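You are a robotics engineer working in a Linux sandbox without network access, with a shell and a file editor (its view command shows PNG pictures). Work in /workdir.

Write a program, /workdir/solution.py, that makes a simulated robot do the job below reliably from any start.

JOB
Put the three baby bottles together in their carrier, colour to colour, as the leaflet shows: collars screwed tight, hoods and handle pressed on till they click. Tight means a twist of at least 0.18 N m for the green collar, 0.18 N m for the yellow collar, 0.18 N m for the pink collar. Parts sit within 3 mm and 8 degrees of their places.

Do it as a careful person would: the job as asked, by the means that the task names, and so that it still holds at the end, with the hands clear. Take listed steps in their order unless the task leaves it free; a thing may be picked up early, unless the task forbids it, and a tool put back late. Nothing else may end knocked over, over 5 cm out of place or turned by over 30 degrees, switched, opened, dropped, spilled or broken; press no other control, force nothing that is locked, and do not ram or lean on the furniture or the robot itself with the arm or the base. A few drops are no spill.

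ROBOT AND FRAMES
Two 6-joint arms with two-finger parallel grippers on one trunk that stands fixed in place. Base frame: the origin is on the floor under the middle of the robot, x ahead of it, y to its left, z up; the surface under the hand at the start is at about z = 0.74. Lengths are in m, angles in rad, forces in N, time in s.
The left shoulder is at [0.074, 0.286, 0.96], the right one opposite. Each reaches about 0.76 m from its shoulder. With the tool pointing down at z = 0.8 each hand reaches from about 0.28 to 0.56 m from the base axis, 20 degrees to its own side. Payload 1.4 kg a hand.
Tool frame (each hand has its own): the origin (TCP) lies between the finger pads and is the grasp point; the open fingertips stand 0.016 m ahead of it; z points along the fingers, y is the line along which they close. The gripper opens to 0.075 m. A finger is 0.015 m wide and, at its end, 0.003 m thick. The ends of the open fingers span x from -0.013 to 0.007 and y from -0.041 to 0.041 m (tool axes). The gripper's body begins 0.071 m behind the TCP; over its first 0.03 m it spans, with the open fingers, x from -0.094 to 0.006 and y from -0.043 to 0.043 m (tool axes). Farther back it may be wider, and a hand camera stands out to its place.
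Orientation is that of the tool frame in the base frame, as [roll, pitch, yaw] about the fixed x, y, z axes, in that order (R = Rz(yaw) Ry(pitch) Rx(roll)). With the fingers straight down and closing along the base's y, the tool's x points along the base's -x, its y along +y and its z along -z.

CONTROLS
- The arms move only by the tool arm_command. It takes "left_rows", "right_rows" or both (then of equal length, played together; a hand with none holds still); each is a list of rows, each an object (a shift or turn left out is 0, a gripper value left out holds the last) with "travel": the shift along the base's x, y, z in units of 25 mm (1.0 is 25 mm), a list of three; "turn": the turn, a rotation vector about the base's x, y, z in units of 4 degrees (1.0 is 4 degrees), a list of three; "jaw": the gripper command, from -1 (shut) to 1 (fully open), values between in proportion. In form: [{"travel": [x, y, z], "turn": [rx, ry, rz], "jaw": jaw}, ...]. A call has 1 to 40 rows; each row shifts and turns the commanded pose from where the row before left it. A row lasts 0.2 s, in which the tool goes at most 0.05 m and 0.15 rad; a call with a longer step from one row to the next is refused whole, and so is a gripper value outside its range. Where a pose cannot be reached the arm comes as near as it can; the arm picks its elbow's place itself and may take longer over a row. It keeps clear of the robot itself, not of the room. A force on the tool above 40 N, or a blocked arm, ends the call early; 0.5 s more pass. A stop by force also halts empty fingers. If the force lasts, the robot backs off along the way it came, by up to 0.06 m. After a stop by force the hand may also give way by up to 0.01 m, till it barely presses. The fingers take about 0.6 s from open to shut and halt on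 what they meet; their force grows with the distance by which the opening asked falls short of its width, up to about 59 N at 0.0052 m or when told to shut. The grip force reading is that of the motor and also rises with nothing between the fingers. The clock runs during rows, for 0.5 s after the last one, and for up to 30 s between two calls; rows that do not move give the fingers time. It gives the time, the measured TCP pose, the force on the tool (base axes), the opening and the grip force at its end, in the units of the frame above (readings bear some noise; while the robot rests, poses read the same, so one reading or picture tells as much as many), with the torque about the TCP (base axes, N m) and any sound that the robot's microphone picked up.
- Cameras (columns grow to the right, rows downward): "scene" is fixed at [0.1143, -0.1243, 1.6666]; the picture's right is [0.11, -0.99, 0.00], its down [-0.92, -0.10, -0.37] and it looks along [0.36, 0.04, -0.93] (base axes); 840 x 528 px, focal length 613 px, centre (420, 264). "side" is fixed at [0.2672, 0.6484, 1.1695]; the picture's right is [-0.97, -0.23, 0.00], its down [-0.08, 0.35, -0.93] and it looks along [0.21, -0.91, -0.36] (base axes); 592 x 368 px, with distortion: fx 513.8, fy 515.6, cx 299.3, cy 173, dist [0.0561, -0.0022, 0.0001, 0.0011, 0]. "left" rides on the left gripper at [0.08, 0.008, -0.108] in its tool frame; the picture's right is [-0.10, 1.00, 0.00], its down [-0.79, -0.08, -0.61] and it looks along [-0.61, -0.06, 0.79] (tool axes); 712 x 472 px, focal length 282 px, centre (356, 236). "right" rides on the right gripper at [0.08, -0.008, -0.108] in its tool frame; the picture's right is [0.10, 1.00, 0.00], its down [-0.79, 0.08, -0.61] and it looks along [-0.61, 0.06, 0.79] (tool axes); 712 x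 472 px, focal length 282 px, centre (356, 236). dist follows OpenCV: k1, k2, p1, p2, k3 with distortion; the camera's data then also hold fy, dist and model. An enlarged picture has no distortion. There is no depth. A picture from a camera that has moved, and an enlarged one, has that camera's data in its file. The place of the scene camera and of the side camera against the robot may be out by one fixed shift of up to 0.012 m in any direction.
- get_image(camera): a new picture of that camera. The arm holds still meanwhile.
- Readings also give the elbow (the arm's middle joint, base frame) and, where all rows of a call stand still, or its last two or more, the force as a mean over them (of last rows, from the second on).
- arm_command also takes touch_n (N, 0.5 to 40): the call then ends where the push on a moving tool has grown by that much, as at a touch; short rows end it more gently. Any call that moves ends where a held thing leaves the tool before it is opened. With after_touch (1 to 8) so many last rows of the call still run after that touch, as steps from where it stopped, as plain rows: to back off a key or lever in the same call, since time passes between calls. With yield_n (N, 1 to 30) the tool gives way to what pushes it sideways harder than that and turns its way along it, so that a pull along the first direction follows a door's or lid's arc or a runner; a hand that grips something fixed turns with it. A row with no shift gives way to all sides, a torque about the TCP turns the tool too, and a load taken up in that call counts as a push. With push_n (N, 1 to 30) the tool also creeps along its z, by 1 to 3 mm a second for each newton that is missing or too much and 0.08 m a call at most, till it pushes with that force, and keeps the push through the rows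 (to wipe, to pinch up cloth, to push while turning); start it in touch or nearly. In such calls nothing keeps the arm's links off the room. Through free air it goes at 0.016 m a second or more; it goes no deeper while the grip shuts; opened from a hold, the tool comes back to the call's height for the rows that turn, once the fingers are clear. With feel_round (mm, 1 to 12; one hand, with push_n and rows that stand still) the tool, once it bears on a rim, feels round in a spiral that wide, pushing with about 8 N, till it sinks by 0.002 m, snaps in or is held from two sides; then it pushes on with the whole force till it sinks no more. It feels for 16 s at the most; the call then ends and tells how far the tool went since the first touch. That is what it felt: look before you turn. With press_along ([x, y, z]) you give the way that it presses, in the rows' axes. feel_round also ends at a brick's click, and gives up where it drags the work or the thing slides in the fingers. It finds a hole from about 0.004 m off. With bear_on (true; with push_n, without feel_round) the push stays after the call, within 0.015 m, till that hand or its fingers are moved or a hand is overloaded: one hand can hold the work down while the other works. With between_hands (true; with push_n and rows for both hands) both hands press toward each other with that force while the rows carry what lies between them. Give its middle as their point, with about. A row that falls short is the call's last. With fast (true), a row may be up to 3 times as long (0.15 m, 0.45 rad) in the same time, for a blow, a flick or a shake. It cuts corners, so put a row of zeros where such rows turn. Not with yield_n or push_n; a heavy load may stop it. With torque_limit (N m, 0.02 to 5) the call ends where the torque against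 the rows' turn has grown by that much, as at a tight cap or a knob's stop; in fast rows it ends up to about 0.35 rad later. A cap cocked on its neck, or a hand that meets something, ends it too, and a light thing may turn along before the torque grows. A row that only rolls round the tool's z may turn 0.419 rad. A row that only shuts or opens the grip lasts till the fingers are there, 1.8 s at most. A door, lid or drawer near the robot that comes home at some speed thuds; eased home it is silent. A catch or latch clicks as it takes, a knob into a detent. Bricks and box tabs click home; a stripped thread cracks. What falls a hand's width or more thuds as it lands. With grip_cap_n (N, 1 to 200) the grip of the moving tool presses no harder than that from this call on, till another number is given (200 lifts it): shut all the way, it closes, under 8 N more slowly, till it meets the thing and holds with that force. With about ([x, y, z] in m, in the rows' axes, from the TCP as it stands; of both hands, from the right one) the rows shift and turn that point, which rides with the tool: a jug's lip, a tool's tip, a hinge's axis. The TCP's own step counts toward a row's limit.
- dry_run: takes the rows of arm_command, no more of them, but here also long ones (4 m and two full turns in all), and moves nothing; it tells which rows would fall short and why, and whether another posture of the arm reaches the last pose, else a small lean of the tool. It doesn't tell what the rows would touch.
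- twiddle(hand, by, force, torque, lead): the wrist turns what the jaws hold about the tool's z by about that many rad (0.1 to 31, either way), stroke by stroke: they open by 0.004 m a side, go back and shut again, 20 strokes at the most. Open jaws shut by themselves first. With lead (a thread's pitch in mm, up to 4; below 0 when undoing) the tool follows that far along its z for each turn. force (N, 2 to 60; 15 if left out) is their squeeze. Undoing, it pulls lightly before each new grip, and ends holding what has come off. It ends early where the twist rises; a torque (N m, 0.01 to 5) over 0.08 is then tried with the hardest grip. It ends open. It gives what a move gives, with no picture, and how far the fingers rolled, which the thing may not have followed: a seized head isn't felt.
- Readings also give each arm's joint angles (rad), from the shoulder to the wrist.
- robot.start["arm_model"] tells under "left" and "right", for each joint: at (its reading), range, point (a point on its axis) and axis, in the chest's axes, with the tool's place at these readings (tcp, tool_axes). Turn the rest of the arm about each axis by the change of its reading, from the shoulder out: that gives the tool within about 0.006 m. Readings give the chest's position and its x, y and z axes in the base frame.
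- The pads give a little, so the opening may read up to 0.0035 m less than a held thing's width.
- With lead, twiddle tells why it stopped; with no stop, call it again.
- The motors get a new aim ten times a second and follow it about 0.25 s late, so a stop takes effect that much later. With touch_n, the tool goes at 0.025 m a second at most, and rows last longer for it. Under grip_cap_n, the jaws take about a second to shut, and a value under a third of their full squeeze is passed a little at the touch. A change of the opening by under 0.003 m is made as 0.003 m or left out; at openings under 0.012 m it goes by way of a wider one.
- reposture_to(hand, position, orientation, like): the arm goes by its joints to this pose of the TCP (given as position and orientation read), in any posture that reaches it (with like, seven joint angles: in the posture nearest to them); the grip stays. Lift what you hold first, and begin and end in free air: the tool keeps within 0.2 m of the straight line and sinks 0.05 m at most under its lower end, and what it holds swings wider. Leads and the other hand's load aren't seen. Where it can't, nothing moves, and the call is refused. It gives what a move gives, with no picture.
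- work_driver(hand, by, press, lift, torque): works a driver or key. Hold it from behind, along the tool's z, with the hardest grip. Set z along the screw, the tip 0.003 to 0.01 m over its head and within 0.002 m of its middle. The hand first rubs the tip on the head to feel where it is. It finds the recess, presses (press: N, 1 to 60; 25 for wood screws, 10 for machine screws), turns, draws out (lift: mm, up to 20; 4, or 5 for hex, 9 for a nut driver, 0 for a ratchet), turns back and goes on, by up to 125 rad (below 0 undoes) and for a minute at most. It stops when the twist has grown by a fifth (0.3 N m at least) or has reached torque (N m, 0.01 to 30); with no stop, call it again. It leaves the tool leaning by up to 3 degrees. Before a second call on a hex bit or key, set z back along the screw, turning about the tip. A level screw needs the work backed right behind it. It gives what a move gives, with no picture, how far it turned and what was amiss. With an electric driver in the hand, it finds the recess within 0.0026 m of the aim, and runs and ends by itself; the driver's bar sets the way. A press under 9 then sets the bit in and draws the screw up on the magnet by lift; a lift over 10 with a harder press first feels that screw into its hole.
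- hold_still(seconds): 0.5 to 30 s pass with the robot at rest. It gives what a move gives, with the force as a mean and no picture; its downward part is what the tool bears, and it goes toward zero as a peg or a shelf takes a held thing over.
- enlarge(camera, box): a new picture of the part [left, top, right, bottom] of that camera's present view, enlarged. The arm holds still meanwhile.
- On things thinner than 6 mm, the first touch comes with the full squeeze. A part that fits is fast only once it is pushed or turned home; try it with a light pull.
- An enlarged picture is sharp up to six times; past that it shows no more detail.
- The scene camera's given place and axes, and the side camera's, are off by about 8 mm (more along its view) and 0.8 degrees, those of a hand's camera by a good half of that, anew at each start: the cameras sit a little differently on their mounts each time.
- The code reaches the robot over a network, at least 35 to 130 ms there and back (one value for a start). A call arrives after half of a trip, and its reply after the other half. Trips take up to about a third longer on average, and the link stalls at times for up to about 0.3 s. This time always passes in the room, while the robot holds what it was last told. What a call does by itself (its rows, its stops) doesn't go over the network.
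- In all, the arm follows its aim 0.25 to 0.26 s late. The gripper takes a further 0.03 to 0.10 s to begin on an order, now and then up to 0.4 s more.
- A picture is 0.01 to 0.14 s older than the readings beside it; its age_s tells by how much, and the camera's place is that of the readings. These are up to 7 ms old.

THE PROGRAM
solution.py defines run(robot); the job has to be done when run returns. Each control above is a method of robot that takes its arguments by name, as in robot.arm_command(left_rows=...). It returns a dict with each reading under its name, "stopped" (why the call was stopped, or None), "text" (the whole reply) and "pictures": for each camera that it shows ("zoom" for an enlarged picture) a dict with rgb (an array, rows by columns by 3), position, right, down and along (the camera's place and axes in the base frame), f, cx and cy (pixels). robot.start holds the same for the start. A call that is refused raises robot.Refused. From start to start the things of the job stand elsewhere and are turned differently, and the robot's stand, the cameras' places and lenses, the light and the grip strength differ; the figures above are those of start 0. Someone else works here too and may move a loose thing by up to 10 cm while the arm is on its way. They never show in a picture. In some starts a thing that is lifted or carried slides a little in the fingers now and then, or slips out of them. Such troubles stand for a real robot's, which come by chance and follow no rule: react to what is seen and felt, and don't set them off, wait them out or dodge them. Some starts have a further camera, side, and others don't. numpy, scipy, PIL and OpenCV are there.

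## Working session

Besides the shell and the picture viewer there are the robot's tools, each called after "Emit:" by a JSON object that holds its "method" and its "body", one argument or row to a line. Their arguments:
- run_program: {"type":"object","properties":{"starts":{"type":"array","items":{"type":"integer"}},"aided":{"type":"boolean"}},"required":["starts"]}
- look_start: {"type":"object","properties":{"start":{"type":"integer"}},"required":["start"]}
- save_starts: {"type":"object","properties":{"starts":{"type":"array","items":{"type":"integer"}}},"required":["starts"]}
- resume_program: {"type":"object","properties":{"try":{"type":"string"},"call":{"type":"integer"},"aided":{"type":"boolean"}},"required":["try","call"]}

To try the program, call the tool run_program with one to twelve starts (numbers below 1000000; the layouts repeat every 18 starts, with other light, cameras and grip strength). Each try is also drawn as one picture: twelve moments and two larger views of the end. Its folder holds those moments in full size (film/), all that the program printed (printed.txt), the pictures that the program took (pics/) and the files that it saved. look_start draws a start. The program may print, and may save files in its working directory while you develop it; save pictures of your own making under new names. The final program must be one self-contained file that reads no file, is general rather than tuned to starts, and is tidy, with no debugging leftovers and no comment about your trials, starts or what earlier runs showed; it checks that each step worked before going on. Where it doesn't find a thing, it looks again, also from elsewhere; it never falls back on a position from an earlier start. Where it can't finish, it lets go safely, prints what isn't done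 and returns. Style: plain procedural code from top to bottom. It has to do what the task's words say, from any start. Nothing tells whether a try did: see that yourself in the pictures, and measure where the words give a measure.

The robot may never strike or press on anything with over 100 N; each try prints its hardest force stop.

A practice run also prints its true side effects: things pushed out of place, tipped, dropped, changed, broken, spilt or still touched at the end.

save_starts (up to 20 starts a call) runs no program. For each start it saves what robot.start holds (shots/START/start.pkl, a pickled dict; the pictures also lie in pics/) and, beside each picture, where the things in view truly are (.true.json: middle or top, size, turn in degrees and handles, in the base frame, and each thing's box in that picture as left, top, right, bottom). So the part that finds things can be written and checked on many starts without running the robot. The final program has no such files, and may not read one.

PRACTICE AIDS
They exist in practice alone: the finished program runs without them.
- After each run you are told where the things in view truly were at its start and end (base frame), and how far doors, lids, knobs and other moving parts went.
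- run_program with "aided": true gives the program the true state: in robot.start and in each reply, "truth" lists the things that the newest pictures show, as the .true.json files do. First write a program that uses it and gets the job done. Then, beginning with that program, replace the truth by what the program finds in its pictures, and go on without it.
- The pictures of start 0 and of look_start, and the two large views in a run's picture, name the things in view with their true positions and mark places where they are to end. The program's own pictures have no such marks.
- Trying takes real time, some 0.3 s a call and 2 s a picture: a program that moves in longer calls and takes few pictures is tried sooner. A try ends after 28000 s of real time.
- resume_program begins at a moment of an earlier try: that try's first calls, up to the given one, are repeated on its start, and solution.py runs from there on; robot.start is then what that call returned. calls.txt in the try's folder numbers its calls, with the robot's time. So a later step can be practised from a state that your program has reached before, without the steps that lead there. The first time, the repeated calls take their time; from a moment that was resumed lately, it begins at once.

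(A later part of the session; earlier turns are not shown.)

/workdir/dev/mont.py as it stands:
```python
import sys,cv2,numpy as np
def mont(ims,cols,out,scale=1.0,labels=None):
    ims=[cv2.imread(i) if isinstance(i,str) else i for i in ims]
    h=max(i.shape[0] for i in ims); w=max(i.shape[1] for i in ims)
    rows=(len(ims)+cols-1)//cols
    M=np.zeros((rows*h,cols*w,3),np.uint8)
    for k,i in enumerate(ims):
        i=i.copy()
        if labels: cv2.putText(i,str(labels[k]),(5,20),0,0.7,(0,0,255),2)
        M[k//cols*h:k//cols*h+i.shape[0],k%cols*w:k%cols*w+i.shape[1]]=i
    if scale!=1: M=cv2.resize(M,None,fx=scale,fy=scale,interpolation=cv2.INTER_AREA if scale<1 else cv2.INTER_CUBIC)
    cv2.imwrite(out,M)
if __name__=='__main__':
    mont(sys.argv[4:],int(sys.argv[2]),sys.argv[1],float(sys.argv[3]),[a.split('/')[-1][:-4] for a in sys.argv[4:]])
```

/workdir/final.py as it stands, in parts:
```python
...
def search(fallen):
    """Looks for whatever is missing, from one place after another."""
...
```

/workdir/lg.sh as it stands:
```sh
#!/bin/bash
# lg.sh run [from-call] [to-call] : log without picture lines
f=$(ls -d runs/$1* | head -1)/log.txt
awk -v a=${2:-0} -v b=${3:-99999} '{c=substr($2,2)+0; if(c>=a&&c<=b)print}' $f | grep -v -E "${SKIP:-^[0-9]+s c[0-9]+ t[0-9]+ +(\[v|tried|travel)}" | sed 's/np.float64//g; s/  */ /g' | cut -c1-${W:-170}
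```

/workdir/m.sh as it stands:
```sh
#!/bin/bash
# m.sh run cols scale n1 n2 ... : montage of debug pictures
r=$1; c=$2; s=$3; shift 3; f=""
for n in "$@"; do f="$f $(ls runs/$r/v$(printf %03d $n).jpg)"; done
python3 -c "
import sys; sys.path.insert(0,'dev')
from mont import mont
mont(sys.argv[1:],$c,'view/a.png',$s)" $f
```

Emit:
{"method": "run_program", "body": {
  "starts": [95,96,101,106,105,99,92,100,93,98],
  "aided": true
}}

```text
start 95: the program ran to its end; ended at 1890 s after 1202 calls; force stops 0; side effects: none; picture: runs/054_start95/film.png
truly, at the start (base frame, m): bottle carrier middle [0.487, 0.12, 0.753], turned -88.0 degrees; green baby bottle middle [0.417, 0.303, 0.796], turned -82.0 degrees; vent insert middle [0.367, 0.105, 0.749], turned -21.0 degrees; bottle teat middle [0.276, 0.133, 0.758], turned 163.0 degrees; yellow baby bottle middle [0.276, 0.054, 0.796], turned 105.0 degrees; vent insert middle [0.238, -0.199, 0.749], turned 172.0 degrees; bottle teat middle [0.377, 0.006, 0.758], turned -56.0 degrees; pink baby bottle middle [0.533, 0.315, 0.796], turned -49.0 degrees; vent insert middle [0.247, -0.109, 0.749], turned 66.0 degrees; bottle teat middle [0.261, 0.2, 0.758], turned -53.0 degrees; green collar middle [0.301, 0.302, 0.749], turned 28.0 degrees; green hood middle [0.554, -0.06, 0.763], turned 124.0 degrees; yellow collar middle [0.376, 0.177, 0.749], turned 49.0 degrees; yellow hood middle [0.366, -0.093, 0.763], turned 70.0 degrees; pink collar middle [0.223, 0.298, 0.749], turned -152.0 degrees; pink hood middle [0.487, -0.146, 0.763], turned 154.0 degrees
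truly, at the end (base frame, m): bottle carrier middle [0.485, 0.12, 0.753], turned -87.0 degrees; green baby bottle middle [0.461, 0.195, 0.803], turned -43.0 degrees; vent insert middle [0.47, 0.043, 0.857], turned 78.0 degrees; bottle teat middle [0.462, 0.196, 0.879], turned -93.0 degrees; yellow baby bottle middle [0.466, 0.12, 0.803], turned -40.0 degrees; vent insert middle [0.462, 0.195, 0.857], turned 6.0 degrees; bottle teat middle [0.47, 0.042, 0.879], turned -22.0 degrees; pink baby bottle middle [0.47, 0.043, 0.803], turned -12.0 degrees; vent insert middle [0.466, 0.121, 0.857], turned -87.0 degrees; bottle teat middle [0.466, 0.121, 0.879], turned 51.0 degrees; green collar middle [0.461, 0.195, 0.858], turned 17.0 degrees; green hood middle [0.461, 0.195, 0.882], turned 168.0 degrees; yellow collar middle [0.466, 0.12, 0.858], turned 167.0 degrees; yellow hood middle [0.466, 0.12, 0.882], turned 74.0 degrees; pink collar middle [0.47, 0.043, 0.858], turned -145.0 degrees; pink hood middle [0.47, 0.043, 0.882], turned -166.0 degrees
c228 MOVED yellow hood [ 0.367 -0.089  0.74 ] [ 0.325 -0.021  0.74 ] [v78 left bo0.31/71]
c1017 NOT OVER True 0.71 0.0334
c1111 FORGET white handle [ 0.379 -0.001  0.739]
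c1134 NOT OVER True 0.70 0.0511
All three bottles are put together in the carrier.
real 2569s calls 1202 cpu 229 rss 241

start 96: the program ran to its end; ended at 1733 s after 1090 calls; force stops 0; side effects: none; picture: runs/054_start96/film.png
truly, at the start (base frame, m): bottle carrier middle [0.611, -0.124, 0.753], turned -91.0 degrees; green baby bottle middle [0.471, 0.063, 0.796], turned 66.0 degrees; vent insert middle [0.445, -0.293, 0.749], turned -98.0 degrees; bottle teat middle [0.344, -0.066, 0.758], turned 52.0 degrees; yellow baby bottle middle [0.392, 0.076, 0.796], turned 9.0 degrees; vent insert middle [0.339, -0.249, 0.749], turned 130.0 degrees; bottle teat middle [0.554, 0.041, 0.758], turned -103.0 degrees; pink baby bottle middle [0.648, 0.106, 0.796], turned 137.0 degrees; vent insert middle [0.312, -0.358, 0.749], turned 114.0 degrees; bottle teat middle [0.338, -0.148, 0.758], turned -72.0 degrees; green collar middle [0.419, -0.114, 0.749], turned 6.0 degrees; green hood middle [0.688, -0.319, 0.763], turned 38.0 degrees; yellow collar middle [0.416, -0.041, 0.749], turned 91.0 degrees; yellow hood middle [0.589, -0.343, 0.763], turned 27.0 degrees; pink collar middle [0.501, -0.09, 0.749], turned -149.0 degrees; pink hood middle [0.426, -0.203, 0.763], turned -147.0 degrees
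truly, at the end (base frame, m): bottle carrier middle [0.607, -0.125, 0.753], turned -90.0 degrees; green baby bottle middle [0.588, -0.048, 0.803], turned 157.0 degrees; bottle teat middle [0.588, -0.126, 0.879], turned 7.0 degrees; yellow baby bottle middle [0.588, -0.126, 0.803], turned 67.0 degrees; vent insert middle [0.589, -0.048, 0.857], turned -104.0 degrees; bottle teat middle [0.587, -0.202, 0.879], turned -24.0 degrees; pink baby bottle middle [0.587, -0.201, 0.803], turned -112.0 degrees; vent insert middle [0.588, -0.126, 0.857], turned -163.0 degrees; bottle teat middle [0.589, -0.048, 0.879], turned 129.0 degrees; green collar middle [0.588, -0.048, 0.858], turned 36.0 degrees; green hood middle [0.588, -0.048, 0.882], turned 55.0 degrees; yellow collar middle [0.588, -0.126, 0.858], turned 127.0 degrees; yellow hood middle [0.588, -0.126, 0.882], turned 52.0 degrees; pink collar middle [0.587, -0.201, 0.858], turned -60.0 degrees; pink hood middle [0.587, -0.201, 0.882], turned -172.0 degrees; carrier handle middle [0.643, -0.125, 0.835], turned 23.0 degrees
All three bottles are put together in the carrier.
real 2407s calls 1090 cpu 195 rss 248

start 101: the program ran to its end; ended at 1671 s after 1038 calls; force stops 0; side effects: none; picture: runs/054_start101/film.png
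truly, at the start (base frame, m): bottle carrier middle [0.532, 0.045, 0.753], turned -90.0 degrees; green baby bottle middle [0.5, 0.276, 0.796], turned -96.0 degrees; vent insert middle [0.302, 0.138, 0.749], turned -38.0 degrees; bottle teat middle [0.439, 0.193, 0.758], turned 81.0 degrees; yellow baby bottle middle [0.32, 0.248, 0.796], turned -153.0 degrees; vent insert middle [0.421, -0.055, 0.749], turned -110.0 degrees; bottle teat middle [0.322, -0.004, 0.758], turned -69.0 degrees; pink baby bottle middle [0.595, 0.276, 0.796], turned -106.0 degrees; vent insert middle [0.499, -0.132, 0.749], turned 41.0 degrees; bottle teat middle [0.375, 0.155, 0.758], turned 119.0 degrees; green collar middle [0.425, 0.021, 0.749], turned -160.0 degrees; green hood middle [0.641, 0.055, 0.763], turned 129.0 degrees; yellow collar middle [0.498, 0.211, 0.749], turned 90.0 degrees; yellow hood middle [0.581, -0.197, 0.763], turned -155.0 degrees; pink collar middle [0.298, -0.146, 0.749], turned 8.0 degrees; pink hood middle [0.389, -0.179, 0.763], turned 113.0 degrees
truly, at the end (base frame, m): bottle carrier middle [0.531, 0.044, 0.753], turned -90.0 degrees; green baby bottle middle [0.511, 0.121, 0.803], turned -44.0 degrees; vent insert middle [0.511, 0.045, 0.857], turned -13.0 degrees; bottle teat middle [0.511, 0.045, 0.879], turned 144.0 degrees; yellow baby bottle middle [0.511, 0.045, 0.803], turned -42.0 degrees; vent insert middle [0.511, 0.121, 0.857], turned 27.0 degrees; bottle teat middle [0.512, 0.121, 0.879], turned 36.0 degrees; pink baby bottle middle [0.511, -0.032, 0.803], turned -51.0 degrees; vent insert middle [0.512, -0.032, 0.857], turned -160.0 degrees; bottle teat middle [0.512, -0.033, 0.879], turned 146.0 degrees; green collar middle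 [0.511, 0.121, 0.858], turned -96.0 degrees; green hood middle [0.511, 0.121, 0.882], turned 141.0 degrees; yellow collar middle [0.511, 0.045, 0.858], turned 121.0 degrees; yellow hood middle [0.511, 0.044, 0.883], turned -126.0 degrees; pink collar middle [0.511, -0.032, 0.858], turned 165.0 degrees; pink hood middle [0.511, -0.032, 0.882], turned 133.0 degrees
All three bottles are put together in the carrier.
real 2342s calls 1038 cpu 206 rss 241

start 106: the program ran to its end; ended at 1766 s after 1136 calls; force stops 0; side effects: none; picture: runs/054_start106/film.png
truly, at the start (base frame, m): bottle carrier middle [0.486, -0.032, 0.753], turned -89.0 degrees; green baby bottle middle [0.585, 0.044, 0.796], turned -80.0 degrees; vent insert middle [0.339, -0.28, 0.749], turned 124.0 degrees; bottle teat middle [0.345, 0.044, 0.758], turned -80.0 degrees; yellow baby bottle middle [0.35, 0.118, 0.796], turned -161.0 degrees; vent insert middle [0.25, 0.194, 0.749], turned -17.0 degrees; bottle teat middle [0.225, 0.133, 0.758], turned -61.0 degrees; pink baby bottle middle [0.441, 0.146, 0.796], turned -99.0 degrees; vent insert middle [0.347, -0.032, 0.749], turned 22.0 degrees; bottle teat middle [0.237, -0.065, 0.758], turned 145.0 degrees; green collar middle [0.449, -0.193, 0.749], turned -101.0 degrees; green hood middle [0.563, -0.305, 0.763], turned -57.0 degrees; yellow collar middle [0.379, -0.113, 0.749], turned 70.0 degrees; yellow hood middle [0.286, -0.139, 0.763], turned 164.0 degrees; pink collar middle [0.545, 0.159, 0.749], turned -64.0 degrees; pink hood middle [0.598, -0.159, 0.763], turned -166.0 degrees
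truly, at the end (base frame, m): bottle carrier middle [0.483, -0.033, 0.753], turned -90.0 degrees; green baby bottle middle [0.462, 0.043, 0.803], turned -19.0 degrees; vent insert middle [0.464, -0.033, 0.857], turned -77.0 degrees; bottle teat middle [0.464, -0.033, 0.879], turned -14.0 degrees; yellow baby bottle middle [0.464, -0.033, 0.803], turned -56.0 degrees; vent insert middle [0.463, -0.109, 0.857], turned 66.0 degrees; bottle teat middle [0.464, -0.109, 0.879], turned -49.0 degrees; pink baby bottle middle [0.463, -0.109, 0.803], turned 81.0 degrees; vent insert middle [0.463, 0.043, 0.857], turned 126.0 degrees; bottle teat middle [0.463, 0.043, 0.879], turned -106.0 degrees; green collar middle [0.462, 0.043, 0.858], turned 4.0 degrees; green hood middle [0.462, 0.043, 0.882], turned -6.0 degrees; yellow collar middle [0.464, -0.033, 0.858], turned -144.0 degrees; yellow hood middle [0.463, -0.033, 0.883], turned -168.0 degrees; pink collar middle [0.463, -0.109, 0.858], turned -32.0 degrees; pink hood middle [0.464, -0.109, 0.883], turned -145.0 degrees
All three bottles are put together in the carrier.
real 2474s calls 1136 cpu 212 rss 241

start 105: the program ran to its end; ended at 1575 s after 1029 calls; force stops 0; side effects: none; picture: runs/054_start105/film.png
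truly, at the start (base frame, m): bottle carrier middle [0.554, -0.137, 0.753], turned -94.0 degrees; green baby bottle middle [0.571, 0.045, 0.796], turned 56.0 degrees; vent insert middle [0.349, 0.064, 0.749], turned 101.0 degrees; bottle teat middle [0.452, -0.037, 0.758], turned -140.0 degrees; yellow baby bottle middle [0.471, 0.085, 0.796], turned -94.0 degrees; vent insert middle [0.467, -0.303, 0.749], turned 71.0 degrees; bottle teat middle [0.392, -0.043, 0.758], turned 4.0 degrees; pink baby bottle middle [0.661, 0.036, 0.796], turned -116.0 degrees; vent insert middle [0.34, -0.17, 0.749], turned -32.0 degrees; bottle teat middle [0.386, 0.146, 0.758], turned 160.0 degrees; green collar middle [0.661, -0.237, 0.749], turned 15.0 degrees; green hood middle [0.728, -0.334, 0.763], turned -3.0 degrees; yellow collar middle [0.312, -0.022, 0.749], turned 88.0 degrees; yellow hood middle [0.349, -0.107, 0.763], turned 3.0 degrees; pink collar middle [0.426, -0.105, 0.749], turned -164.0 degrees; pink hood middle [0.427, -0.18, 0.763], turned 55.0 degrees
truly, at the end (base frame, m): bottle carrier middle [0.552, -0.137, 0.753], turned -95.0 degrees; green baby bottle middle [0.538, -0.061, 0.803], turned 131.0 degrees; vent insert middle [0.539, -0.06, 0.857], turned 146.0 degrees; bottle teat middle [0.539, -0.06, 0.879], turned -93.0 degrees; yellow baby bottle middle [0.532, -0.135, 0.803], turned 8.0 degrees; vent insert middle [0.526, -0.212, 0.857], turned -125.0 degrees; bottle teat middle [0.526, -0.212, 0.879], turned -25.0 degrees; pink baby bottle middle [0.525, -0.212, 0.803], turned 49.0 degrees; vent insert middle [0.533, -0.135, 0.857], turned 68.0 degrees; bottle teat middle [0.533, -0.135, 0.879], turned 123.0 degrees; green collar middle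 [0.538, -0.061, 0.858], turned 118.0 degrees; green hood middle [0.538, -0.061, 0.882], turned 0.0 degrees; yellow collar middle [0.532, -0.135, 0.858], turned 70.0 degrees; yellow hood middle [0.532, -0.135, 0.882], turned -22.0 degrees; pink collar middle [0.525, -0.212, 0.858], turned -102.0 degrees; pink hood middle [0.525, -0.212, 0.882], turned 100.0 degrees
c174 BALK blue vent left 0.0000 None
All three bottles are put together in the carrier.
real 2240s calls 1029 cpu 187 rss 241

start 99: the program ran to its end; ended at 2043 s after 1246 calls; force stops 0; side effects: none; picture: runs/054_start99/film.png
truly, at the start (base frame, m): bottle carrier middle [0.577, -0.041, 0.753], turned -89.0 degrees; green baby bottle middle [0.678, -0.091, 0.796], turned 72.0 degrees; vent insert middle [0.691, 0.011, 0.749], turned 72.0 degrees; bottle teat middle [0.471, 0.056, 0.758], turned -146.0 degrees; yellow baby bottle middle [0.348, -0.131, 0.796], turned -104.0 degrees; vent insert middle [0.552, -0.213, 0.749], turned 67.0 degrees; bottle teat middle [0.569, 0.118, 0.758], turned 165.0 degrees; pink baby bottle middle [0.406, 0.171, 0.796], turned 63.0 degrees; vent insert middle [0.326, -0.25, 0.749], turned -136.0 degrees; bottle teat middle [0.384, 0.081, 0.758], turned -65.0 degrees; green collar middle [0.473, -0.117, 0.749], turned -145.0 degrees; green hood middle [0.671, -0.258, 0.763], turned -82.0 degrees; yellow collar middle [0.319, 0.019, 0.749], turned 178.0 degrees; yellow hood middle [0.598, -0.289, 0.763], turned -96.0 degrees; pink collar middle [0.464, -0.02, 0.749], turned -180.0 degrees; pink hood middle [0.437, -0.24, 0.763], turned 92.0 degrees
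truly, at the end (base frame, m): bottle carrier middle [0.575, -0.042, 0.753], turned -90.0 degrees; green baby bottle middle [0.555, 0.034, 0.803], turned 146.0 degrees; vent insert middle [0.555, -0.043, 0.857], turned 74.0 degrees; bottle teat middle [0.555, 0.034, 0.879], turned -142.0 degrees; yellow baby bottle middle [0.555, -0.043, 0.803], turned 57.0 degrees; vent insert middle [0.555, -0.119, 0.857], turned -162.0 degrees; bottle teat middle [0.556, -0.043, 0.879], turned 100.0 degrees; pink baby bottle middle [0.555, -0.119, 0.803], turned 130.0 degrees; vent insert middle [0.555, 0.034, 0.857], turned 46.0 degrees; bottle teat middle [0.555, -0.119, 0.879], turned -57.0 degrees; green collar middle [0.555, 0.034, 0.858], turned -78.0 degrees; green hood middle [0.555, 0.034, 0.882], turned -32.0 degrees; yellow collar middle [0.555, -0.043, 0.858], turned 155.0 degrees; yellow hood middle [0.555, -0.043, 0.882], turned -26.0 degrees; pink collar middle [0.555, -0.119, 0.858], turned -69.0 degrees; pink hood middle [0.555, -0.119, 0.882], turned 160.0 degrees
c32 SHIFT amber teat [0.569 0.117 0.74 ] [0. 0. 1.] cost=10.95 hand=left tilt=0.63 turn=1.05 0.0085 <shift c32>
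c47 FORGET amber teat [0.399 0.021 0.741]
c55 SHIFT blue vent [0.69 0.01 0.74] [0. 0. 1.] cost=15.07 hand=left tilt=0.84 turn=-0.17 0.0060 <shift c55>
c70 FORGET blue vent [ 0.384 -0.042  0.749]
c168 NO ROUTE right [0.542 0.036 0.854] (5, np.float64(0.6709905417592772)) None
c168 NOT OVER False 0.92 0.95
All three bottles are put together in the carrier.
real 2696s calls 1246 cpu 231 rss 241

start 92: the program ran to its end; ended at 1988 s after 1196 calls; force stops 0; side effects: none; picture: runs/054_start92/film.png
truly, at the start (base frame, m): bottle carrier middle [0.582, -0.005, 0.753], turned -90.0 degrees; green baby bottle middle [0.615, 0.189, 0.796], turned 56.0 degrees; vent insert middle [0.717, 0.006, 0.749], turned 16.0 degrees; bottle teat middle [0.495, 0.222, 0.758], turned 109.0 degrees; yellow baby bottle middle [0.382, 0.203, 0.796], turned 130.0 degrees; vent insert middle [0.442, 0.073, 0.749], turned 161.0 degrees; bottle teat middle [0.523, 0.154, 0.758], turned -112.0 degrees; pink baby bottle middle [0.692, 0.081, 0.796], turned -176.0 degrees; vent insert middle [0.345, -0.125, 0.749], turned 114.0 degrees; bottle teat middle [0.433, -0.054, 0.758], turned 159.0 degrees; green collar middle [0.389, -0.25, 0.749], turned -95.0 degrees; green hood middle [0.677, -0.159, 0.763], turned 12.0 degrees; yellow collar middle [0.372, 0.051, 0.749], turned -24.0 degrees; yellow hood middle [0.509, -0.253, 0.763], turned 165.0 degrees; pink collar middle [0.45, -0.18, 0.749], turned 172.0 degrees; pink hood middle [0.325, -0.32, 0.763], turned 106.0 degrees
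truly, at the end (base frame, m): bottle carrier middle [0.572, -0.007, 0.753], turned -91.0 degrees; green baby bottle middle [0.555, 0.069, 0.803], turned 55.0 degrees; bottle teat middle [0.555, 0.069, 0.879], turned 62.0 degrees; yellow baby bottle middle [0.553, -0.007, 0.803], turned 166.0 degrees; vent insert middle [0.555, 0.069, 0.857], turned -50.0 degrees; bottle teat middle [0.553, -0.007, 0.879], turned -9.0 degrees; pink baby bottle middle [0.55, -0.083, 0.803], turned -146.0 degrees; vent insert middle [0.553, -0.007, 0.857], turned -174.0 degrees; bottle teat middle [0.551, -0.083, 0.879], turned 121.0 degrees; green collar middle [0.555, 0.069, 0.858], turned 33.0 degrees; green hood middle [0.555, 0.069, 0.882], turned 48.0 degrees; yellow collar middle [0.553, -0.007, 0.858], turned 137.0 degrees; yellow hood middle [0.553, -0.007, 0.882], turned -100.0 degrees; pink collar middle [0.55, -0.083, 0.858], turned -77.0 degrees; pink hood middle [0.55, -0.083, 0.882], turned -145.0 degrees; carrier handle middle [0.608, -0.008, 0.835], turned 151.0 degrees
c32 SHIFT pink bottle [0.693 0.083 0.74 ] [-0.001  0.     1.   ] cost=4.22 hand=left tilt=0.89 turn=0.17 0.0620 <shift c32>
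c47 FORGET pink bottle [ 0.483 -0.003  0.745]
c55 SHIFT green bottle [0.616 0.191 0.74 ] [-0.001 -0.001  1.   ] cost=4.01 hand=left tilt=0.73 turn=0.52 0.0620 <shift c55>
c73 FORGET green bottle [ 0.4   -0.099  0.741]
c81 SWEEP blue vent (np.float64(15.332319480951416), ('left', -1, np.float64(-0.17453292519943295), np.float64(1.0471975511965976), 0.084)) <sweep c81>
c94 FORGET blue vent [0.718 0.008 0.74 ]
c102 SHIFT white handle [ 0.588 -0.152  0.74 ] [-0.     0.001  1.   ] cost=2.45 hand=right tilt=0.68 turn=0.0000 0.16 <shift c102>
c117 FORGET white handle [ 0.378 -0.023  0.74 ]
c125 SHIFT blue vent [ 0.69  -0.064  0.74 ] [0.001 0.001 1.   ] cost=15.58 hand=right tilt=0.84 turn=0.17 0.0060 <shift c125>
c143 FORGET blue vent [0.462 0.142 0.743]
c261 MOVED amber teat [ 0.432 -0.051  0.74 ] [ 0.455 -0.004  0.74 ] [v83 left ]
c338 MOVED amber teat [ 0.455 -0.003  0.74 ] [0.455 0.004 0.74 ] [v108 right ]
All three bottles are put together in the carrier.
real 2684s calls 1196 cpu 331 rss 241

start 100: the program ran to its end; ended at 1909 s after 1226 calls; force stops 0; side effects: none; picture: runs/054_start100/film.png
truly, at the start (base frame, m): bottle carrier middle [0.584, -0.011, 0.753], turned -88.0 degrees; green baby bottle middle [0.527, 0.159, 0.796], turned 83.0 degrees; vent insert middle [0.453, -0.111, 0.749], turned -17.0 degrees; bottle teat middle [0.51, 0.232, 0.758], turned -42.0 degrees; yellow baby bottle middle [0.346, 0.16, 0.796], turned -157.0 degrees; vent insert middle [0.524, -0.17, 0.749], turned -134.0 degrees; bottle teat middle [0.435, 0.186, 0.758], turned -14.0 degrees; pink baby bottle middle [0.7, -0.019, 0.796], turned 6.0 degrees; vent insert middle [0.322, -0.061, 0.749], turned 89.0 degrees; bottle teat middle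 [0.632, 0.152, 0.758], turned -156.0 degrees; green collar middle [0.448, -0.025, 0.749], turned 6.0 degrees; green hood middle [0.616, -0.175, 0.763], turned 90.0 degrees; yellow collar middle [0.373, 0.037, 0.749], turned -91.0 degrees; yellow hood middle [0.703, -0.129, 0.763], turned -8.0 degrees; pink collar middle [0.466, 0.053, 0.749], turned 67.0 degrees; pink hood middle [0.384, -0.16, 0.763], turned -43.0 degrees
truly, at the end (base frame, m): bottle carrier middle [0.579, -0.01, 0.753], turned -87.0 degrees; green baby bottle middle [0.556, 0.065, 0.803], turned -168.0 degrees; vent insert middle [0.557, 0.065, 0.857], turned 111.0 degrees; bottle teat middle [0.564, -0.087, 0.879], turned -93.0 degrees; yellow baby bottle middle [0.56, -0.011, 0.803], turned -66.0 degrees; vent insert middle [0.564, -0.087, 0.857], turned 27.0 degrees; bottle teat middle [0.557, 0.065, 0.879], turned -31.0 degrees; pink baby bottle middle [0.564, -0.087, 0.803], turned 82.0 degrees; vent insert middle [0.56, -0.011, 0.857], turned -108.0 degrees; bottle teat middle [0.56, -0.011, 0.879], turned -63.0 degrees; green collar middle [0.556, 0.065, 0.858], turned 104.0 degrees; green hood middle [0.556, 0.065, 0.882], turned 106.0 degrees; yellow collar middle [0.56, -0.011, 0.858], turned 68.0 degrees; yellow hood middle [0.56, -0.011, 0.882], turned -15.0 degrees; pink collar middle [0.564, -0.087, 0.858], turned 160.0 degrees; pink hood middle [0.564, -0.087, 0.882], turned 6.0 degrees
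c231 MOVED blue vent [ 0.318 -0.058  0.74 ] [ 0.353 -0.073  0.74 ] [v76 left ]
c233 MOVED blue vent [ 0.353 -0.073  0.74 ] [ 0.396 -0.09   0.74 ] [v78 left ]
c274 BALK amber teat right 0.97 None
c274 NOT HELD amber teat 0.0292 7.20 0.97
c276 FORGET amber teat [0.431 0.191 0.74 ]
c1023 SHIFT yellow hood [ 0.699 -0.127  0.74 ] [-0.003  0.003  1.   ] cost=13.79 hand=right tilt=0.89 turn=0.17 0.0280 <shift c1023>
c1038 FORGET yellow hood [0.419 0.042 0.741]
All three bottles are put together in the carrier.
real 2632s calls 1226 cpu 223 rss 241

start 93: the program ran to its end; ended at 1808 s after 1141 calls; force stops 0; side effects: none; picture: runs/054_start93/film.png
truly, at the start (base frame, m): bottle carrier middle [0.623, 0.047, 0.753], turned -91.0 degrees; green baby bottle middle [0.514, 0.226, 0.796], turned -10.0 degrees; vent insert middle [0.387, 0.012, 0.749], turned 104.0 degrees; bottle teat middle [0.529, 0.289, 0.758], turned -88.0 degrees; yellow baby bottle middle [0.385, 0.099, 0.796], turned -64.0 degrees; vent insert middle [0.536, -0.037, 0.749], turned -1.0 degrees; bottle teat middle [0.391, -0.088, 0.758], turned 126.0 degrees; pink baby bottle middle [0.73, 0.255, 0.796], turned 29.0 degrees; vent insert middle [0.376, -0.242, 0.749], turned 49.0 degrees; bottle teat middle [0.464, -0.051, 0.758], turned -78.0 degrees; green collar middle [0.493, 0.131, 0.749], turned -9.0 degrees; green hood middle [0.736, -0.075, 0.763], turned -151.0 degrees; yellow collar middle [0.347, 0.234, 0.749], turned 96.0 degrees; yellow hood middle [0.62, -0.163, 0.763], turned -79.0 degrees; pink collar middle [0.521, 0.044, 0.749], turned 142.0 degrees; pink hood middle [0.48, -0.152, 0.763], turned 91.0 degrees
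truly, at the end (base frame, m): bottle carrier middle [0.617, 0.046, 0.753], turned -91.0 degrees; green baby bottle middle [0.599, 0.122, 0.803], turned 82.0 degrees; bottle teat middle [0.597, -0.03, 0.879], turned -90.0 degrees; yellow baby bottle middle [0.598, 0.046, 0.803], turned 5.0 degrees; vent insert middle [0.596, -0.03, 0.857], turned 139.0 degrees; bottle teat middle [0.599, 0.122, 0.879], turned -92.0 degrees; pink baby bottle middle [0.596, -0.03, 0.803], turned 119.0 degrees; vent insert middle [0.598, 0.046, 0.857], turned -139.0 degrees; bottle teat middle [0.598, 0.046, 0.879], turned -4.0 degrees; green collar middle [0.599, 0.122, 0.858], turned 66.0 degrees; green hood middle [0.599, 0.122, 0.882], turned -82.0 degrees; yellow collar middle [0.598, 0.046, 0.858], turned 100.0 degrees; yellow hood middle [0.598, 0.046, 0.882], turned -81.0 degrees; pink collar middle [0.596, -0.03, 0.858], turned -117.0 degrees; pink hood middle [0.596, -0.03, 0.882], turned 89.0 degrees; carrier handle middle [0.653, 0.045, 0.835], turned -7.0 degrees
c1006 SHIFT green hood [ 0.748 -0.079  0.74 ] [0.001 0.001 1.   ] cost=15.29 hand=right tilt=0.99 turn=0.0000 0.0280 <shift c1006>
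c1029 FORGET green hood [0.457 0.043 0.739]
All three bottles are put together in the carrier.
real 2468s calls 1141 cpu 217 rss 241

start 98: the program ran to its end; ended at 1731 s after 1086 calls; force stops 0; side effects: none; picture: runs/054_start98/film.png
truly, at the start (base frame, m): bottle carrier middle [0.533, -0.005, 0.753], turned -90.0 degrees; green baby bottle middle [0.268, 0.245, 0.796], turned -174.0 degrees; vent insert middle [0.375, -0.191, 0.749], turned 129.0 degrees; bottle teat middle [0.419, 0.252, 0.758], turned 154.0 degrees; yellow baby bottle middle [0.403, 0.176, 0.796], turned 4.0 degrees; vent insert middle [0.355, -0.1, 0.749], turned 127.0 degrees; bottle teat middle [0.282, 0.041, 0.758], turned 10.0 degrees; pink baby bottle middle [0.501, 0.217, 0.796], turned 82.0 degrees; vent insert middle [0.293, -0.233, 0.749], turned 118.0 degrees; bottle teat middle [0.289, 0.176, 0.758], turned 160.0 degrees; green collar middle [0.432, -0.083, 0.749], turned 86.0 degrees; green hood middle [0.586, -0.193, 0.763], turned 2.0 degrees; yellow collar middle [0.37, 0.082, 0.749], turned -52.0 degrees; yellow hood middle [0.443, -0.167, 0.763], turned -84.0 degrees; pink collar middle [0.384, 0.005, 0.749], turned 172.0 degrees; pink hood middle [0.623, -0.035, 0.763], turned -92.0 degrees
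truly, at the end (base frame, m): bottle carrier middle [0.532, -0.005, 0.753], turned -90.0 degrees; green baby bottle middle [0.511, 0.07, 0.803], turned 171.0 degrees; vent insert middle [0.512, -0.005, 0.857], turned -66.0 degrees; bottle teat middle [0.512, -0.005, 0.879], turned -117.0 degrees; yellow baby bottle middle [0.512, -0.005, 0.803], turned 140.0 degrees; vent insert middle [0.512, 0.07, 0.857], turned -119.0 degrees; bottle teat middle [0.512, 0.07, 0.879], turned 170.0 degrees; pink baby bottle middle [0.512, -0.082, 0.803], turned -180.0 degrees; vent insert middle [0.512, -0.081, 0.857], turned -65.0 degrees; bottle teat middle [0.513, -0.082, 0.879], turned 143.0 degrees; green collar middle [0.511, 0.07, 0.858], turned -143.0 degrees; green hood middle [0.511, 0.07, 0.882], turned 70.0 degrees; yellow collar middle [0.512, -0.005, 0.858], turned 80.0 degrees; yellow hood middle [0.512, -0.005, 0.882], turned -39.0 degrees; pink collar middle [0.512, -0.082, 0.858], turned -104.0 degrees; pink hood middle [0.512, -0.081, 0.883], turned -42.0 degrees
c30 SHIFT pink hood [ 0.623 -0.035  0.74 ] [-0.  0.  1.] cost=9.91 hand=right tilt=0.73 turn=-0.35 0.0030 <shift c30>
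c46 FORGET pink hood [ 0.316 -0.041  0.74 ]
All three bottles are put together in the carrier.
real 2398s calls 1086 cpu 206 rss 241
```

```bash
cd /workdir; SKIP='tried|home|creep|pre ' W=200 ./lg.sh 054_start95 1005 1030; SKIP='tried|home|creep|pre |\[v' W=200 ./lg.sh 054_start95 1031 1210
```

```text
2294s c1006 t1601 [v329 left ]
2296s c1008 t1603 [v330 left ha0.87/267]
2297s c1010 t1604 [v331 left ha0.89/266]
2297s c1010 t1604 at white handle left tilt 36 turn 0 miss [-0.441 -1.131 0.466] [-0.63 -1.263 0.283] 0.89
2300s c1013 t1607 [v332 left ]
2300s c1013 t1607 held [ 94.3 -2.3 144.7] [0.48 0.287] 0.0285 0.95
2300s c1013 t1607 travel left [0.516 0.13 0.956] (61, (2.268452145307345)) 21
2305s c1014 t1613 travel right [ 0.525 -0.052 0.828] (9, (0.6724082261248567)) 23
2311s c1017 t1619 [v333 left ha0.93/374 bo0.89/196 bo0.82/326 bo0.93/14]
2311s c1017 t1619 [v334 right ha0.32/213 bo0.20/123 bo0.04/249 bo0.07/91 ca0.03/389]
2311s c1017 t1619 refit white carrier 0.0334 [v335 left ha0.93/374 bo0.89/196 bo0.82/326 bo0.93/14]
2311s c1017 t1619 refit white carrier 0.0334 [v336 right ha0.32/213 bo0.20/123 bo0.04/249 bo0.07/91 ca0.04/381]
2311s c1017 t1619 refit white carrier 0.0334 [v337 left ha0.93/374 bo0.89/196 bo0.82/326 bo0.93/14]
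2311s c1017 t1619 refit white carrier 0.0334 [v338 right ha0.32/213 bo0.20/123 bo0.04/249 bo0.07/91 ca0.08/390]
2312s c1017 t1619 refit white carrier 0.0334 [v339 left ha0.93/374 bo0.89/196 bo0.82/326 bo0.93/14]
2312s c1017 t1619 refit white carrier 0.0334 [v340 right ha0.32/213 bo0.20/123 bo0.04/249 bo0.07/91 ca0.07/399]
2312s c1017 t1619 NOT OVER True 0.71 0.0334
2314s c1018 t1619 [v341 left ]
2316s c1020 t1619 [v342 left ]
2316s c1020 t1619 [v343 right bo0.12/32]
2318s c1021 t1619 [v344 left ]
2320s c1022 t1619 [v345 right bo0.00/32]
2320s c1022 t1619 travel left [0.516 0.13 0.956] (1, (0.018201422262203237)) 1
2322s c1023 t1625 travel right [ 0.525 -0.051 0.828] (1, (0.03522713845640771)) 1
2325s c1026 t1626 [v346 left ha0.97/371 bo0.84/213 bo0.81/327 bo0.96/26]
2325s c1026 t1626 [v347 right ha0.26/205 bo0.08/131 bo0.31/213 bo0.02/80 ca0.20/453]
2325s c1026 t1626 refit white carrier 0.20 [v348 left ha0.97/371 bo0.84/213 bo0.81/327 bo0.96/26]
2326s c1026 t1626 refit white carrier 0.20 [v349 right ha0.26/205 bo0.08/131 bo0.31/213 bo0.02/80 ca0.14/455]
2326s c1026 t1626 refit white carrier 0.20 [v350 left ha0.97/371 bo0.84/213 bo0.81/327 bo0.96/26]
2326s c1026 t1626 refit white carrier 0.20 [v351 right ha0.26/205 bo0.08/131 bo0.31/213 bo0.02/80 ca0.40/416]
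2326s c1026 t1626 refit white carrier 0.82 [v352 left ha0.97/371 bo0.84/213 bo0.81/327 bo0.96/26]
2326s c1026 t1626 refit white carrier 0.82 [v353 right ha0.26/205 bo0.08/131 bo0.31/213 bo0.02/80 ca0.82/405]
2326s c1026 t1626 <over c1026>
2335s c1036 t1637 off [7.1 6.5 2.8] 0.1 True 0.98 0.85
2347s c1044 t1652 off [0.8 0.9 1.8] 0.2 True 0.97 0.81
2358s c1055 t1665 off [1.7 1.5 2.7] 0.1 True 0.96 0.79
2371s c1066 t1678 off [-0.1 1.5 2. ] 0.1 True 0.96 0.83
2385s c1077 t1694 off [0.3 3.5 1.5] 0.2 True 0.96 0.82
2398s c1088 t1710 off [0.5 2.6 3. ] 0.2 True 0.95 0.82
2409s c1099 t1725 off [1.3 2.2 3.1] 0.2 True 0.97 0.80
2417s c1104 t1733 off [0.8 1.8 3.2] 0.0 True 0.96 0.82
2419s c1105 t1736 travel right [ 0.246 -0.467 1.02 ] (9, (0.7146122258170517)) 22
2423s c1106 t1741 set down 1.56 [0.38 0. 0.74]
2425s c1106 t1741 travel left [0.375 0.004 0.943] (66, (2.843177764557418)) 23
2434s c1111 t1754 FORGET white handle [ 0.379 -0.001 0.739]
2434s c1111 t1754 travel left [0.246 0.467 1.02 ] (2, (0.5905936881943044)) 15
2439s c1116 t1758 travel right [ 0.306 -0.052 0.929] (2, (0.4895093738981414)) 12
2443s c1119 t1762 == next white handle [ 0.376 -0.004] left 0.9 <handle c1119>
2443s c1119 t1762 travel right [ 0.246 -0.467 1.02 ] (2, (0.5225225807177104)) 13
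2445s c1121 t1768 travel left [ 0.372 -0.001 0.957] (2, (0.5805257328275486)) 15
2451s c1127 t1775 at white handle left tilt 36 turn 0 miss [-0.3 -1.2 1.6] [-0.1 -1. 1.4] 0.89
2454s c1130 t1778 held [ 96.6 -1.1 145.1] [-0.096 0.245] 0.0285 0.98
2455s c1130 t1778 travel left [0.517 0.13 0.957] (67, (3.1858869942394383)) 25
2460s c1131 t1785 travel right [ 0.526 -0.051 0.828] (9, (0.6922093463712261)) 23
2467s c1134 t1791 NOT OVER True 0.70 0.0511
2475s c1139 t1791 travel left [0.516 0.131 0.957] (1, (0.022917645098483524)) 1
2477s c1140 t1797 travel right [ 0.526 -0.051 0.828] (1, (0.024026438041160576)) 1
2480s c1143 t1798 <over c1143>
2491s c1151 t1812 off [-1.4 3.2 0.9] 0.5 True 0.98 0.85
2505s c1161 t1829 off [-1.9 3.2 -0. ] 0.4 True 0.95 0.81
2520s c1172 t1844 off [0.2 0.4 2.1] 0.1 True 0.97 0.85
2525s c1175 t1847 lowered 3.8 [0.7, 0.0, 2.2]
2531s c1178 t1849 sits white handle 0.3 -0.2 0.1 0.92
2539s c1180 t1854 REPLY None snap []
2539s c1180 t1854 press 19 [-0.3 -1.4 -1.1] 4 [-0.3 0.4 1.6 0.5 -0.2 0.1]
2542s c1182 t1857 travel left [0.246 0.467 1.02 ] (2, (0.5673875404083307)) 13
2543s c1183 t1860 travel right [ 0.246 -0.467 1.02 ] (9, (0.7105134741964301)) 22
2547s c1185 t1865 travel left [0.341 0.177 0.921] (1, (0.3511408322024257)) 9
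2551s c1189 t1869 sits green bottle 1.1 0.3 0.2 0.87 TRUE [0.461, 0.195] z0.747 y-43.0 t0
2552s c1189 t1869 travel left [0.246 0.467 1.02 ] (1, (0.36859487090407955)) 9
2555s c1191 t1873 travel left [0.346 0.153 0.921] (1, (0.3776414862766127)) 9
2559s c1195 t1877 sits yellow bottle 0.8 -0.5 0.4 0.75 TRUE [0.466, 0.12] z0.747 y-40.0 t0
2559s c1195 t1877 travel left [0.246 0.467 1.02 ] (1, (0.3985668604209622)) 9
2563s c1197 t1881 travel left [0.355 0.094 0.921] (1, (0.4413409461840648)) 11
2567s c1201 t1886 sits pink bottle 0.7 0.1 0.4 0.98 TRUE [0.47, 0.043] z0.747 y-12.0 t0
2567s c1201 t1886 travel left [0.246 0.467 1.02 ] (1, (0.46857046473554326)) 11
```

```bash
cd /workdir; ./m.sh 054_start95 2 0.9 333 334 347 353;  SKIP='tried' W=200 ./lg.sh 054_start95 1036 1070
```

```text
2335s c1036 t1637 [v354 left ha0.99/375 bo0.78/256 bo0.73/120 bo0.69/48]
2335s c1036 t1637 [v355 right ha0.96/230 bo0.89/85 bo0.89/157 bo0.90/63 ca0.85/459]
2335s c1036 t1637 off [7.1 6.5 2.8] 0.1 True 0.98 0.85
2335s c1036 t1637 home [-7.1 -6.5 0.2]
2338s c1037 t1641 creep left [-0.33, 0.43, 1.52, 0.54, -0.15, 0.15] miss [4.0, 0.4, -2.7, -1.6, -5.7, 0.6] trail [-3.0, 12.6, 8.0, -6.5, 7.0, -6.0]
2338s c1037 t1641 home [-1. 1.1 -1.6]
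2340s c1038 t1644 creep left [-0.33, 0.43, 1.52, 0.54, -0.15, 0.15] miss [-1.8, -5.0, 3.3, -5.8, -4.6, -2.6] trail [-1.3, 13.0, 4.6, -2.2, 7.0, -3.8]
2340s c1038 t1644 home [-0.3 3.5 -2.5]
2342s c1039 t1647 creep left [-0.33, 0.43, 1.52, 0.54, -0.15, 0.15] miss [-1.4, 1.6, -2.0, 2.9, 5.9, -4.8] trail [2.0, 11.5, 8.0, -8.0, 1.3, 1.1]
2342s c1039 t1647 home [ 0.787 -0.349 -0.358]
2342s c1040 t1648 home [ 0. -0. 1.7]
2344s c1041 t1651 creep left [-0.33, 0.43, 1.52, 0.54, -0.15, 0.15] miss [0.1, 5.5, -0.6, -1.4, 1.3, -2.8] trail [-3.0, 7.3, 8.0, -6.5, 4.8, 2.1]
2344s c1041 t1651 home [0.4 0. 1.5]
2345s c1042 t1652 home [0.5 0.3 1.8]
2345s c1042 t1652 pre [-0.527 -0.25 1.195]
2347s c1044 t1652 [v356 left ha1.00/358 bo0.76/272 bo0.91/172 bo0.54/57]
2347s c1044 t1652 [v357 right ha0.92/239 bo0.82/84 bo0.87/157 bo0.79/63 ca0.81/444]
2347s c1044 t1652 off [0.8 0.9 1.8] 0.2 True 0.97 0.81
2347s c1044 t1652 home [-0.811 -0.938 1.2 ]
2348s c1045 t1654 home [0.2 0.3 1.7]
2350s c1046 t1657 creep left [-0.33, 0.43, 1.53, 0.54, -0.15, 0.15] miss [-1.7, -1.0, 6.4, -4.0, 4.3, -0.4] trail [0.3, 13.0, 1.5, -4.1, 1.4, -0.0]
2350s c1046 t1657 home [ 1.091 -0.598 0.779]
2350s c1047 t1658 home [ 1.3 -0.2 1.3]
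2351s c1048 t1658 home [ 2.1 -0.8 3.6]
2353s c1049 t1662 creep left [-0.33, 0.43, 1.53, 0.54, -0.15, 0.15] miss [1.1, 3.0, -2.2, -1.0, 0.8, 2.2] trail [-1.9, 9.6, 8.0, -7.6, 0.1, 0.3]
2353s c1049 t1662 home [-0.885 -0.402 -0.191]
2354s c1050 t1663 home [-0.962 -0.392 0.056]
2354s c1051 t1663 home [-0.82 -0.354 0.076]
2355s c1052 t1664 home [0.259 0.992 0.323]
2355s c1053 t1665 pre [-0.4 -0.4 2.3]
2358s c1055 t1665 [v358 left ha0.99/362 bo0.76/268 bo0.87/167 bo0.57/56]
2358s c1055 t1665 [v359 right ha0.92/238 bo0.88/85 bo0.87/158 bo0.70/64 ca0.79/443]
2358s c1055 t1665 off [1.7 1.5 2.7] 0.1 True 0.96 0.79
2358s c1055 t1665 home [-1.7 -1.5 0.3]
2359s c1056 t1667 home [-0.991 -0.788 0.71 ]
2360s c1057 t1668 home [ 0.284 -0.333 1.259]
2360s c1058 t1669 home [ 0.2 -0.2 1.7]
2362s c1059 t1672 creep left [-0.33, 0.43, 1.53, 0.54, -0.15, 0.15] miss [1.0, 2.6, 2.3, 0.9, -1.9, 0.6] trail [-3.0, 10.2, 6.3, -8.0, -1.6, -2.0]
2362s c1059 t1672 home [ 1.9 -0.2 1.3]
2363s c1060 t1673 home [ 2.2 -0.3 1.8]
2365s c1061 t1676 creep left [-0.33, 0.43, 1.53, 0.54, -0.15, 0.15] miss [-0.6, -3.8, 10.7, -10.3, -2.1, -0.5] trail [-2.3, 13.0, -2.2, 1.8, 0.2, 1.9]
2365s c1061 t1676 home [0.459 1.16 0.22 ]
2365s c1062 t1677 home [1.092 0.216 1.023]
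2366s c1063 t1677 home [1.115 0.207 1.139]
2366s c1064 t1678 pre [-0.9 0.2 1.6]
2371s c1066 t1678 [v360 left ha0.99/361 bo0.78/296 bo0.92/166 bo0.55/62]
2371s c1066 t1678 [v361 right ha0.92/240 bo0.92/85 bo0.87/158 bo0.79/63 ca0.83/441]
2371s c1066 t1678 off [-0.1 1.5 2. ] 0.1 True 0.96 0.83
2371s c1066 t1678 home [ 0.1 -1.5 1. ]
2372s c1067 t1680 home [ 0.5 -0.7 1.4]
2373s c1068 t1681 home [ 0.5 -0.7 1.4]
2373s c1069 t1682 home [1.2 0.4 2.3]
2375s c1070 t1685 creep left [-0.33, 0.43, 1.53, 0.54, -0.15, 0.15] miss [1.0, 5.6, -10.2, 6.6, -1.6, 0.9] trail [-3.0, 7.4, 8.0, -8.0, 4.1, -1.4]
2375s c1070 t1685 home [-0.528 0.35 -1. ]
```

View /workdir/view/a.png

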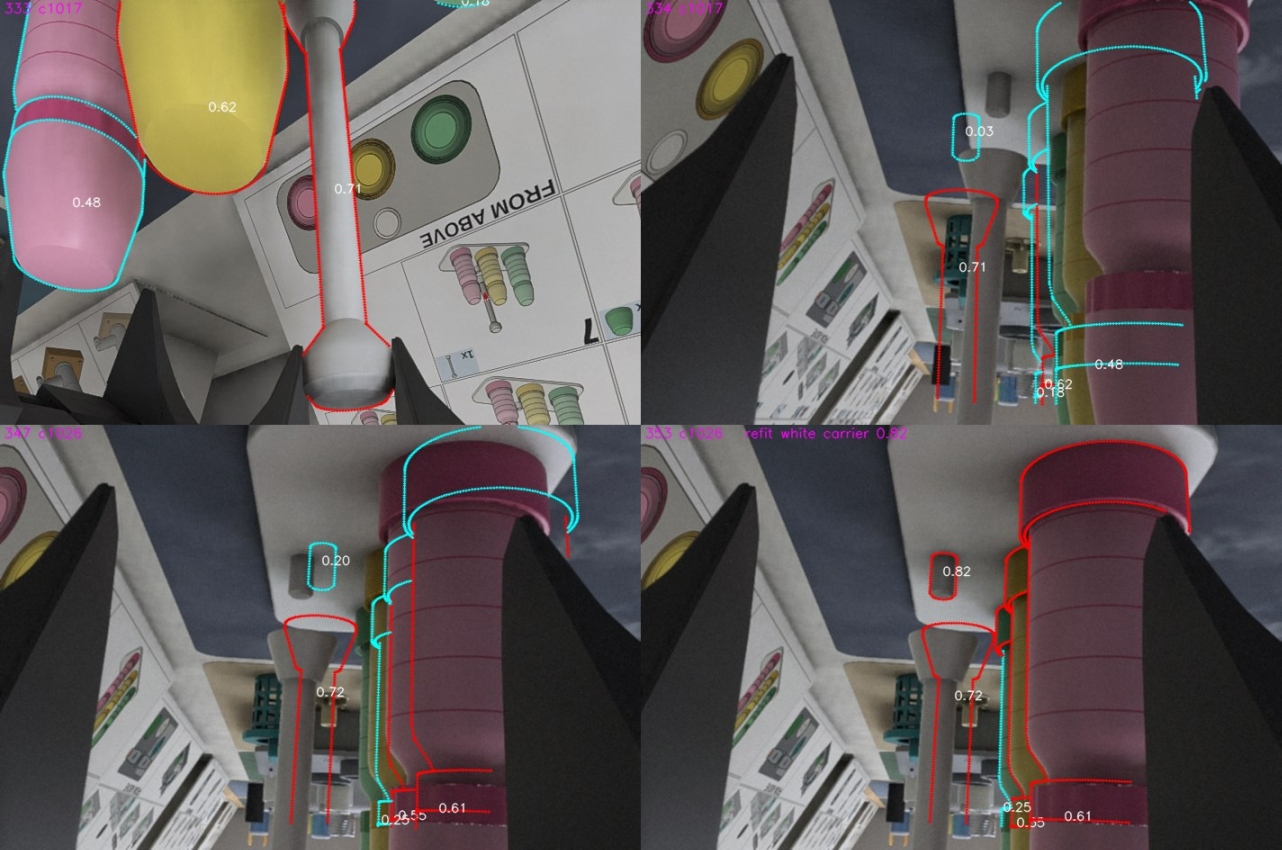

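```bash
cd /workdir; cat > dev/t_stats.py <<'EOF'
import re,glob,sys,collections,numpy as np
att=collections.defaultdict(list)
for run in sorted(r for p in sys.argv[1:] for r in glob.glob('/workdir/runs/'+p+'*')):
    kind=None;n=0
    for l in open(run+'/log.txt'):
        m=re.search(r'== next \w+ (\w+)',l)
        if m or '== tighten' in l or '<twisted' in l:
            if n: att[kind].append(n)
            kind=m.group(1) if m else 'back'; n=0
        if re.search(r' t\d+ +off ',l): n+=1
        m=re.search(r'\[v(\d+) (left|right) (.*)\]',l)
        if m and 'refit' not in l:
            v=[(k,float(f),int(c)) for k,f,c in re.findall(r'(\w\w)([\d.]+)/(\d+)',m.group(3))]; v=[x for x in v if x[2]>=50]
            if len(v)>=2 and max(f for _,f,_ in v)<.45 and len({k for k,_,_ in v})>1: print(run[-12:],l.strip()[:130])
    if n: att[kind].append(n)
for k,v in att.items(): print(k,len(v),np.bincount(v)[1:])
EOF
python3 dev/t_stats.py 051 052 053 054
```

```text
/051_start63 174s c112 t170  [v35 right ve0.00/69 bo0.24/116 bo0.07/210 bo0.04/101]
/051_start63 175s c113 t170  [v36 right bo0.04/57 ve0.00/88 bo0.05/284]
/051_start63 607s c416 t687  [v127 left bo0.00/101 ho0.10/68 ho0.03/61 bo0.00/97 ca0.20/206 ve0.12/117]
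/052_start63 155s c56 t88  [v14 left ve0.05/115 ho0.27/56 ho0.03/66 bo0.02/117 ca0.00/178]
/052_start63 188s c67 t110  [v18 left ho0.12/72 ve0.00/7 bo0.05/196 ha0.25/120 ve0.03/60 ho0.07/61 ho0.03/66 ca0.00/10]
/052_start81 154s c50 t91  [v12 left ve0.00/110 ho0.02/49 ho0.00/68 ca0.22/60 bo0.06/106]
053_start604 1049s c672 t1034  [v207 right bo0.09/107 bo0.21/80 co0.20/103 ca0.00/60 bo0.10/98 co0.18/137]
053_start604 1049s c672 t1034 MOVED yellow collar [0.374 0.031 0.74 ] [0.385 0.036 0.74 ] [v208 right bo0.09/107 bo0.21/80 ca0.00/60 bo0.10/98 
053_start604 2139s c1036 t1788  [v331 right ho0.00/50 ca0.21/240 bo0.04/328 bo0.09/299]
053_start604 2140s c1037 t1788  [v332 right bo0.01/231 ca0.32/385 bo0.11/463]
054_start100 1398s c687 t1011  [v221 right bo0.14/169 ho0.14/66 bo0.25/126 ca0.00/105 bo0.26/228]
054_start101 403s c260 t375  [v87 left te0.09/124 ho0.01/139 bo0.37/137 bo0.31/159 ha0.22/192 ve0.27/140]
/054_start95 321s c228 t324  [v77 left bo0.31/71 ho0.00/61]
/054_start95 2311s c1017 t1619  [v334 right ha0.32/213 bo0.20/123 bo0.04/249 bo0.07/91 ca0.03/389]
/054_start95 2325s c1026 t1626  [v347 right ha0.26/205 bo0.08/131 bo0.31/213 bo0.02/80 ca0.20/453]
/054_start95 2466s c1134 t1791  [v379 right bo0.03/94 bo0.01/231 bo0.09/68 ca0.05/352 ha0.24/199]
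bottle 93 [36 36 17  3  1]
vent 86 [13 32 26 11  3  1]
teat 84 [24 29 17  7  2  4  1]
collar 82 [16 35 21  6  3  1]
back 79 [21 37 12  5  3  1]
hood 76 [ 9 30 25  9  2  1]
handle 25 [4 9 6 2 1 1 0 1 1]
```

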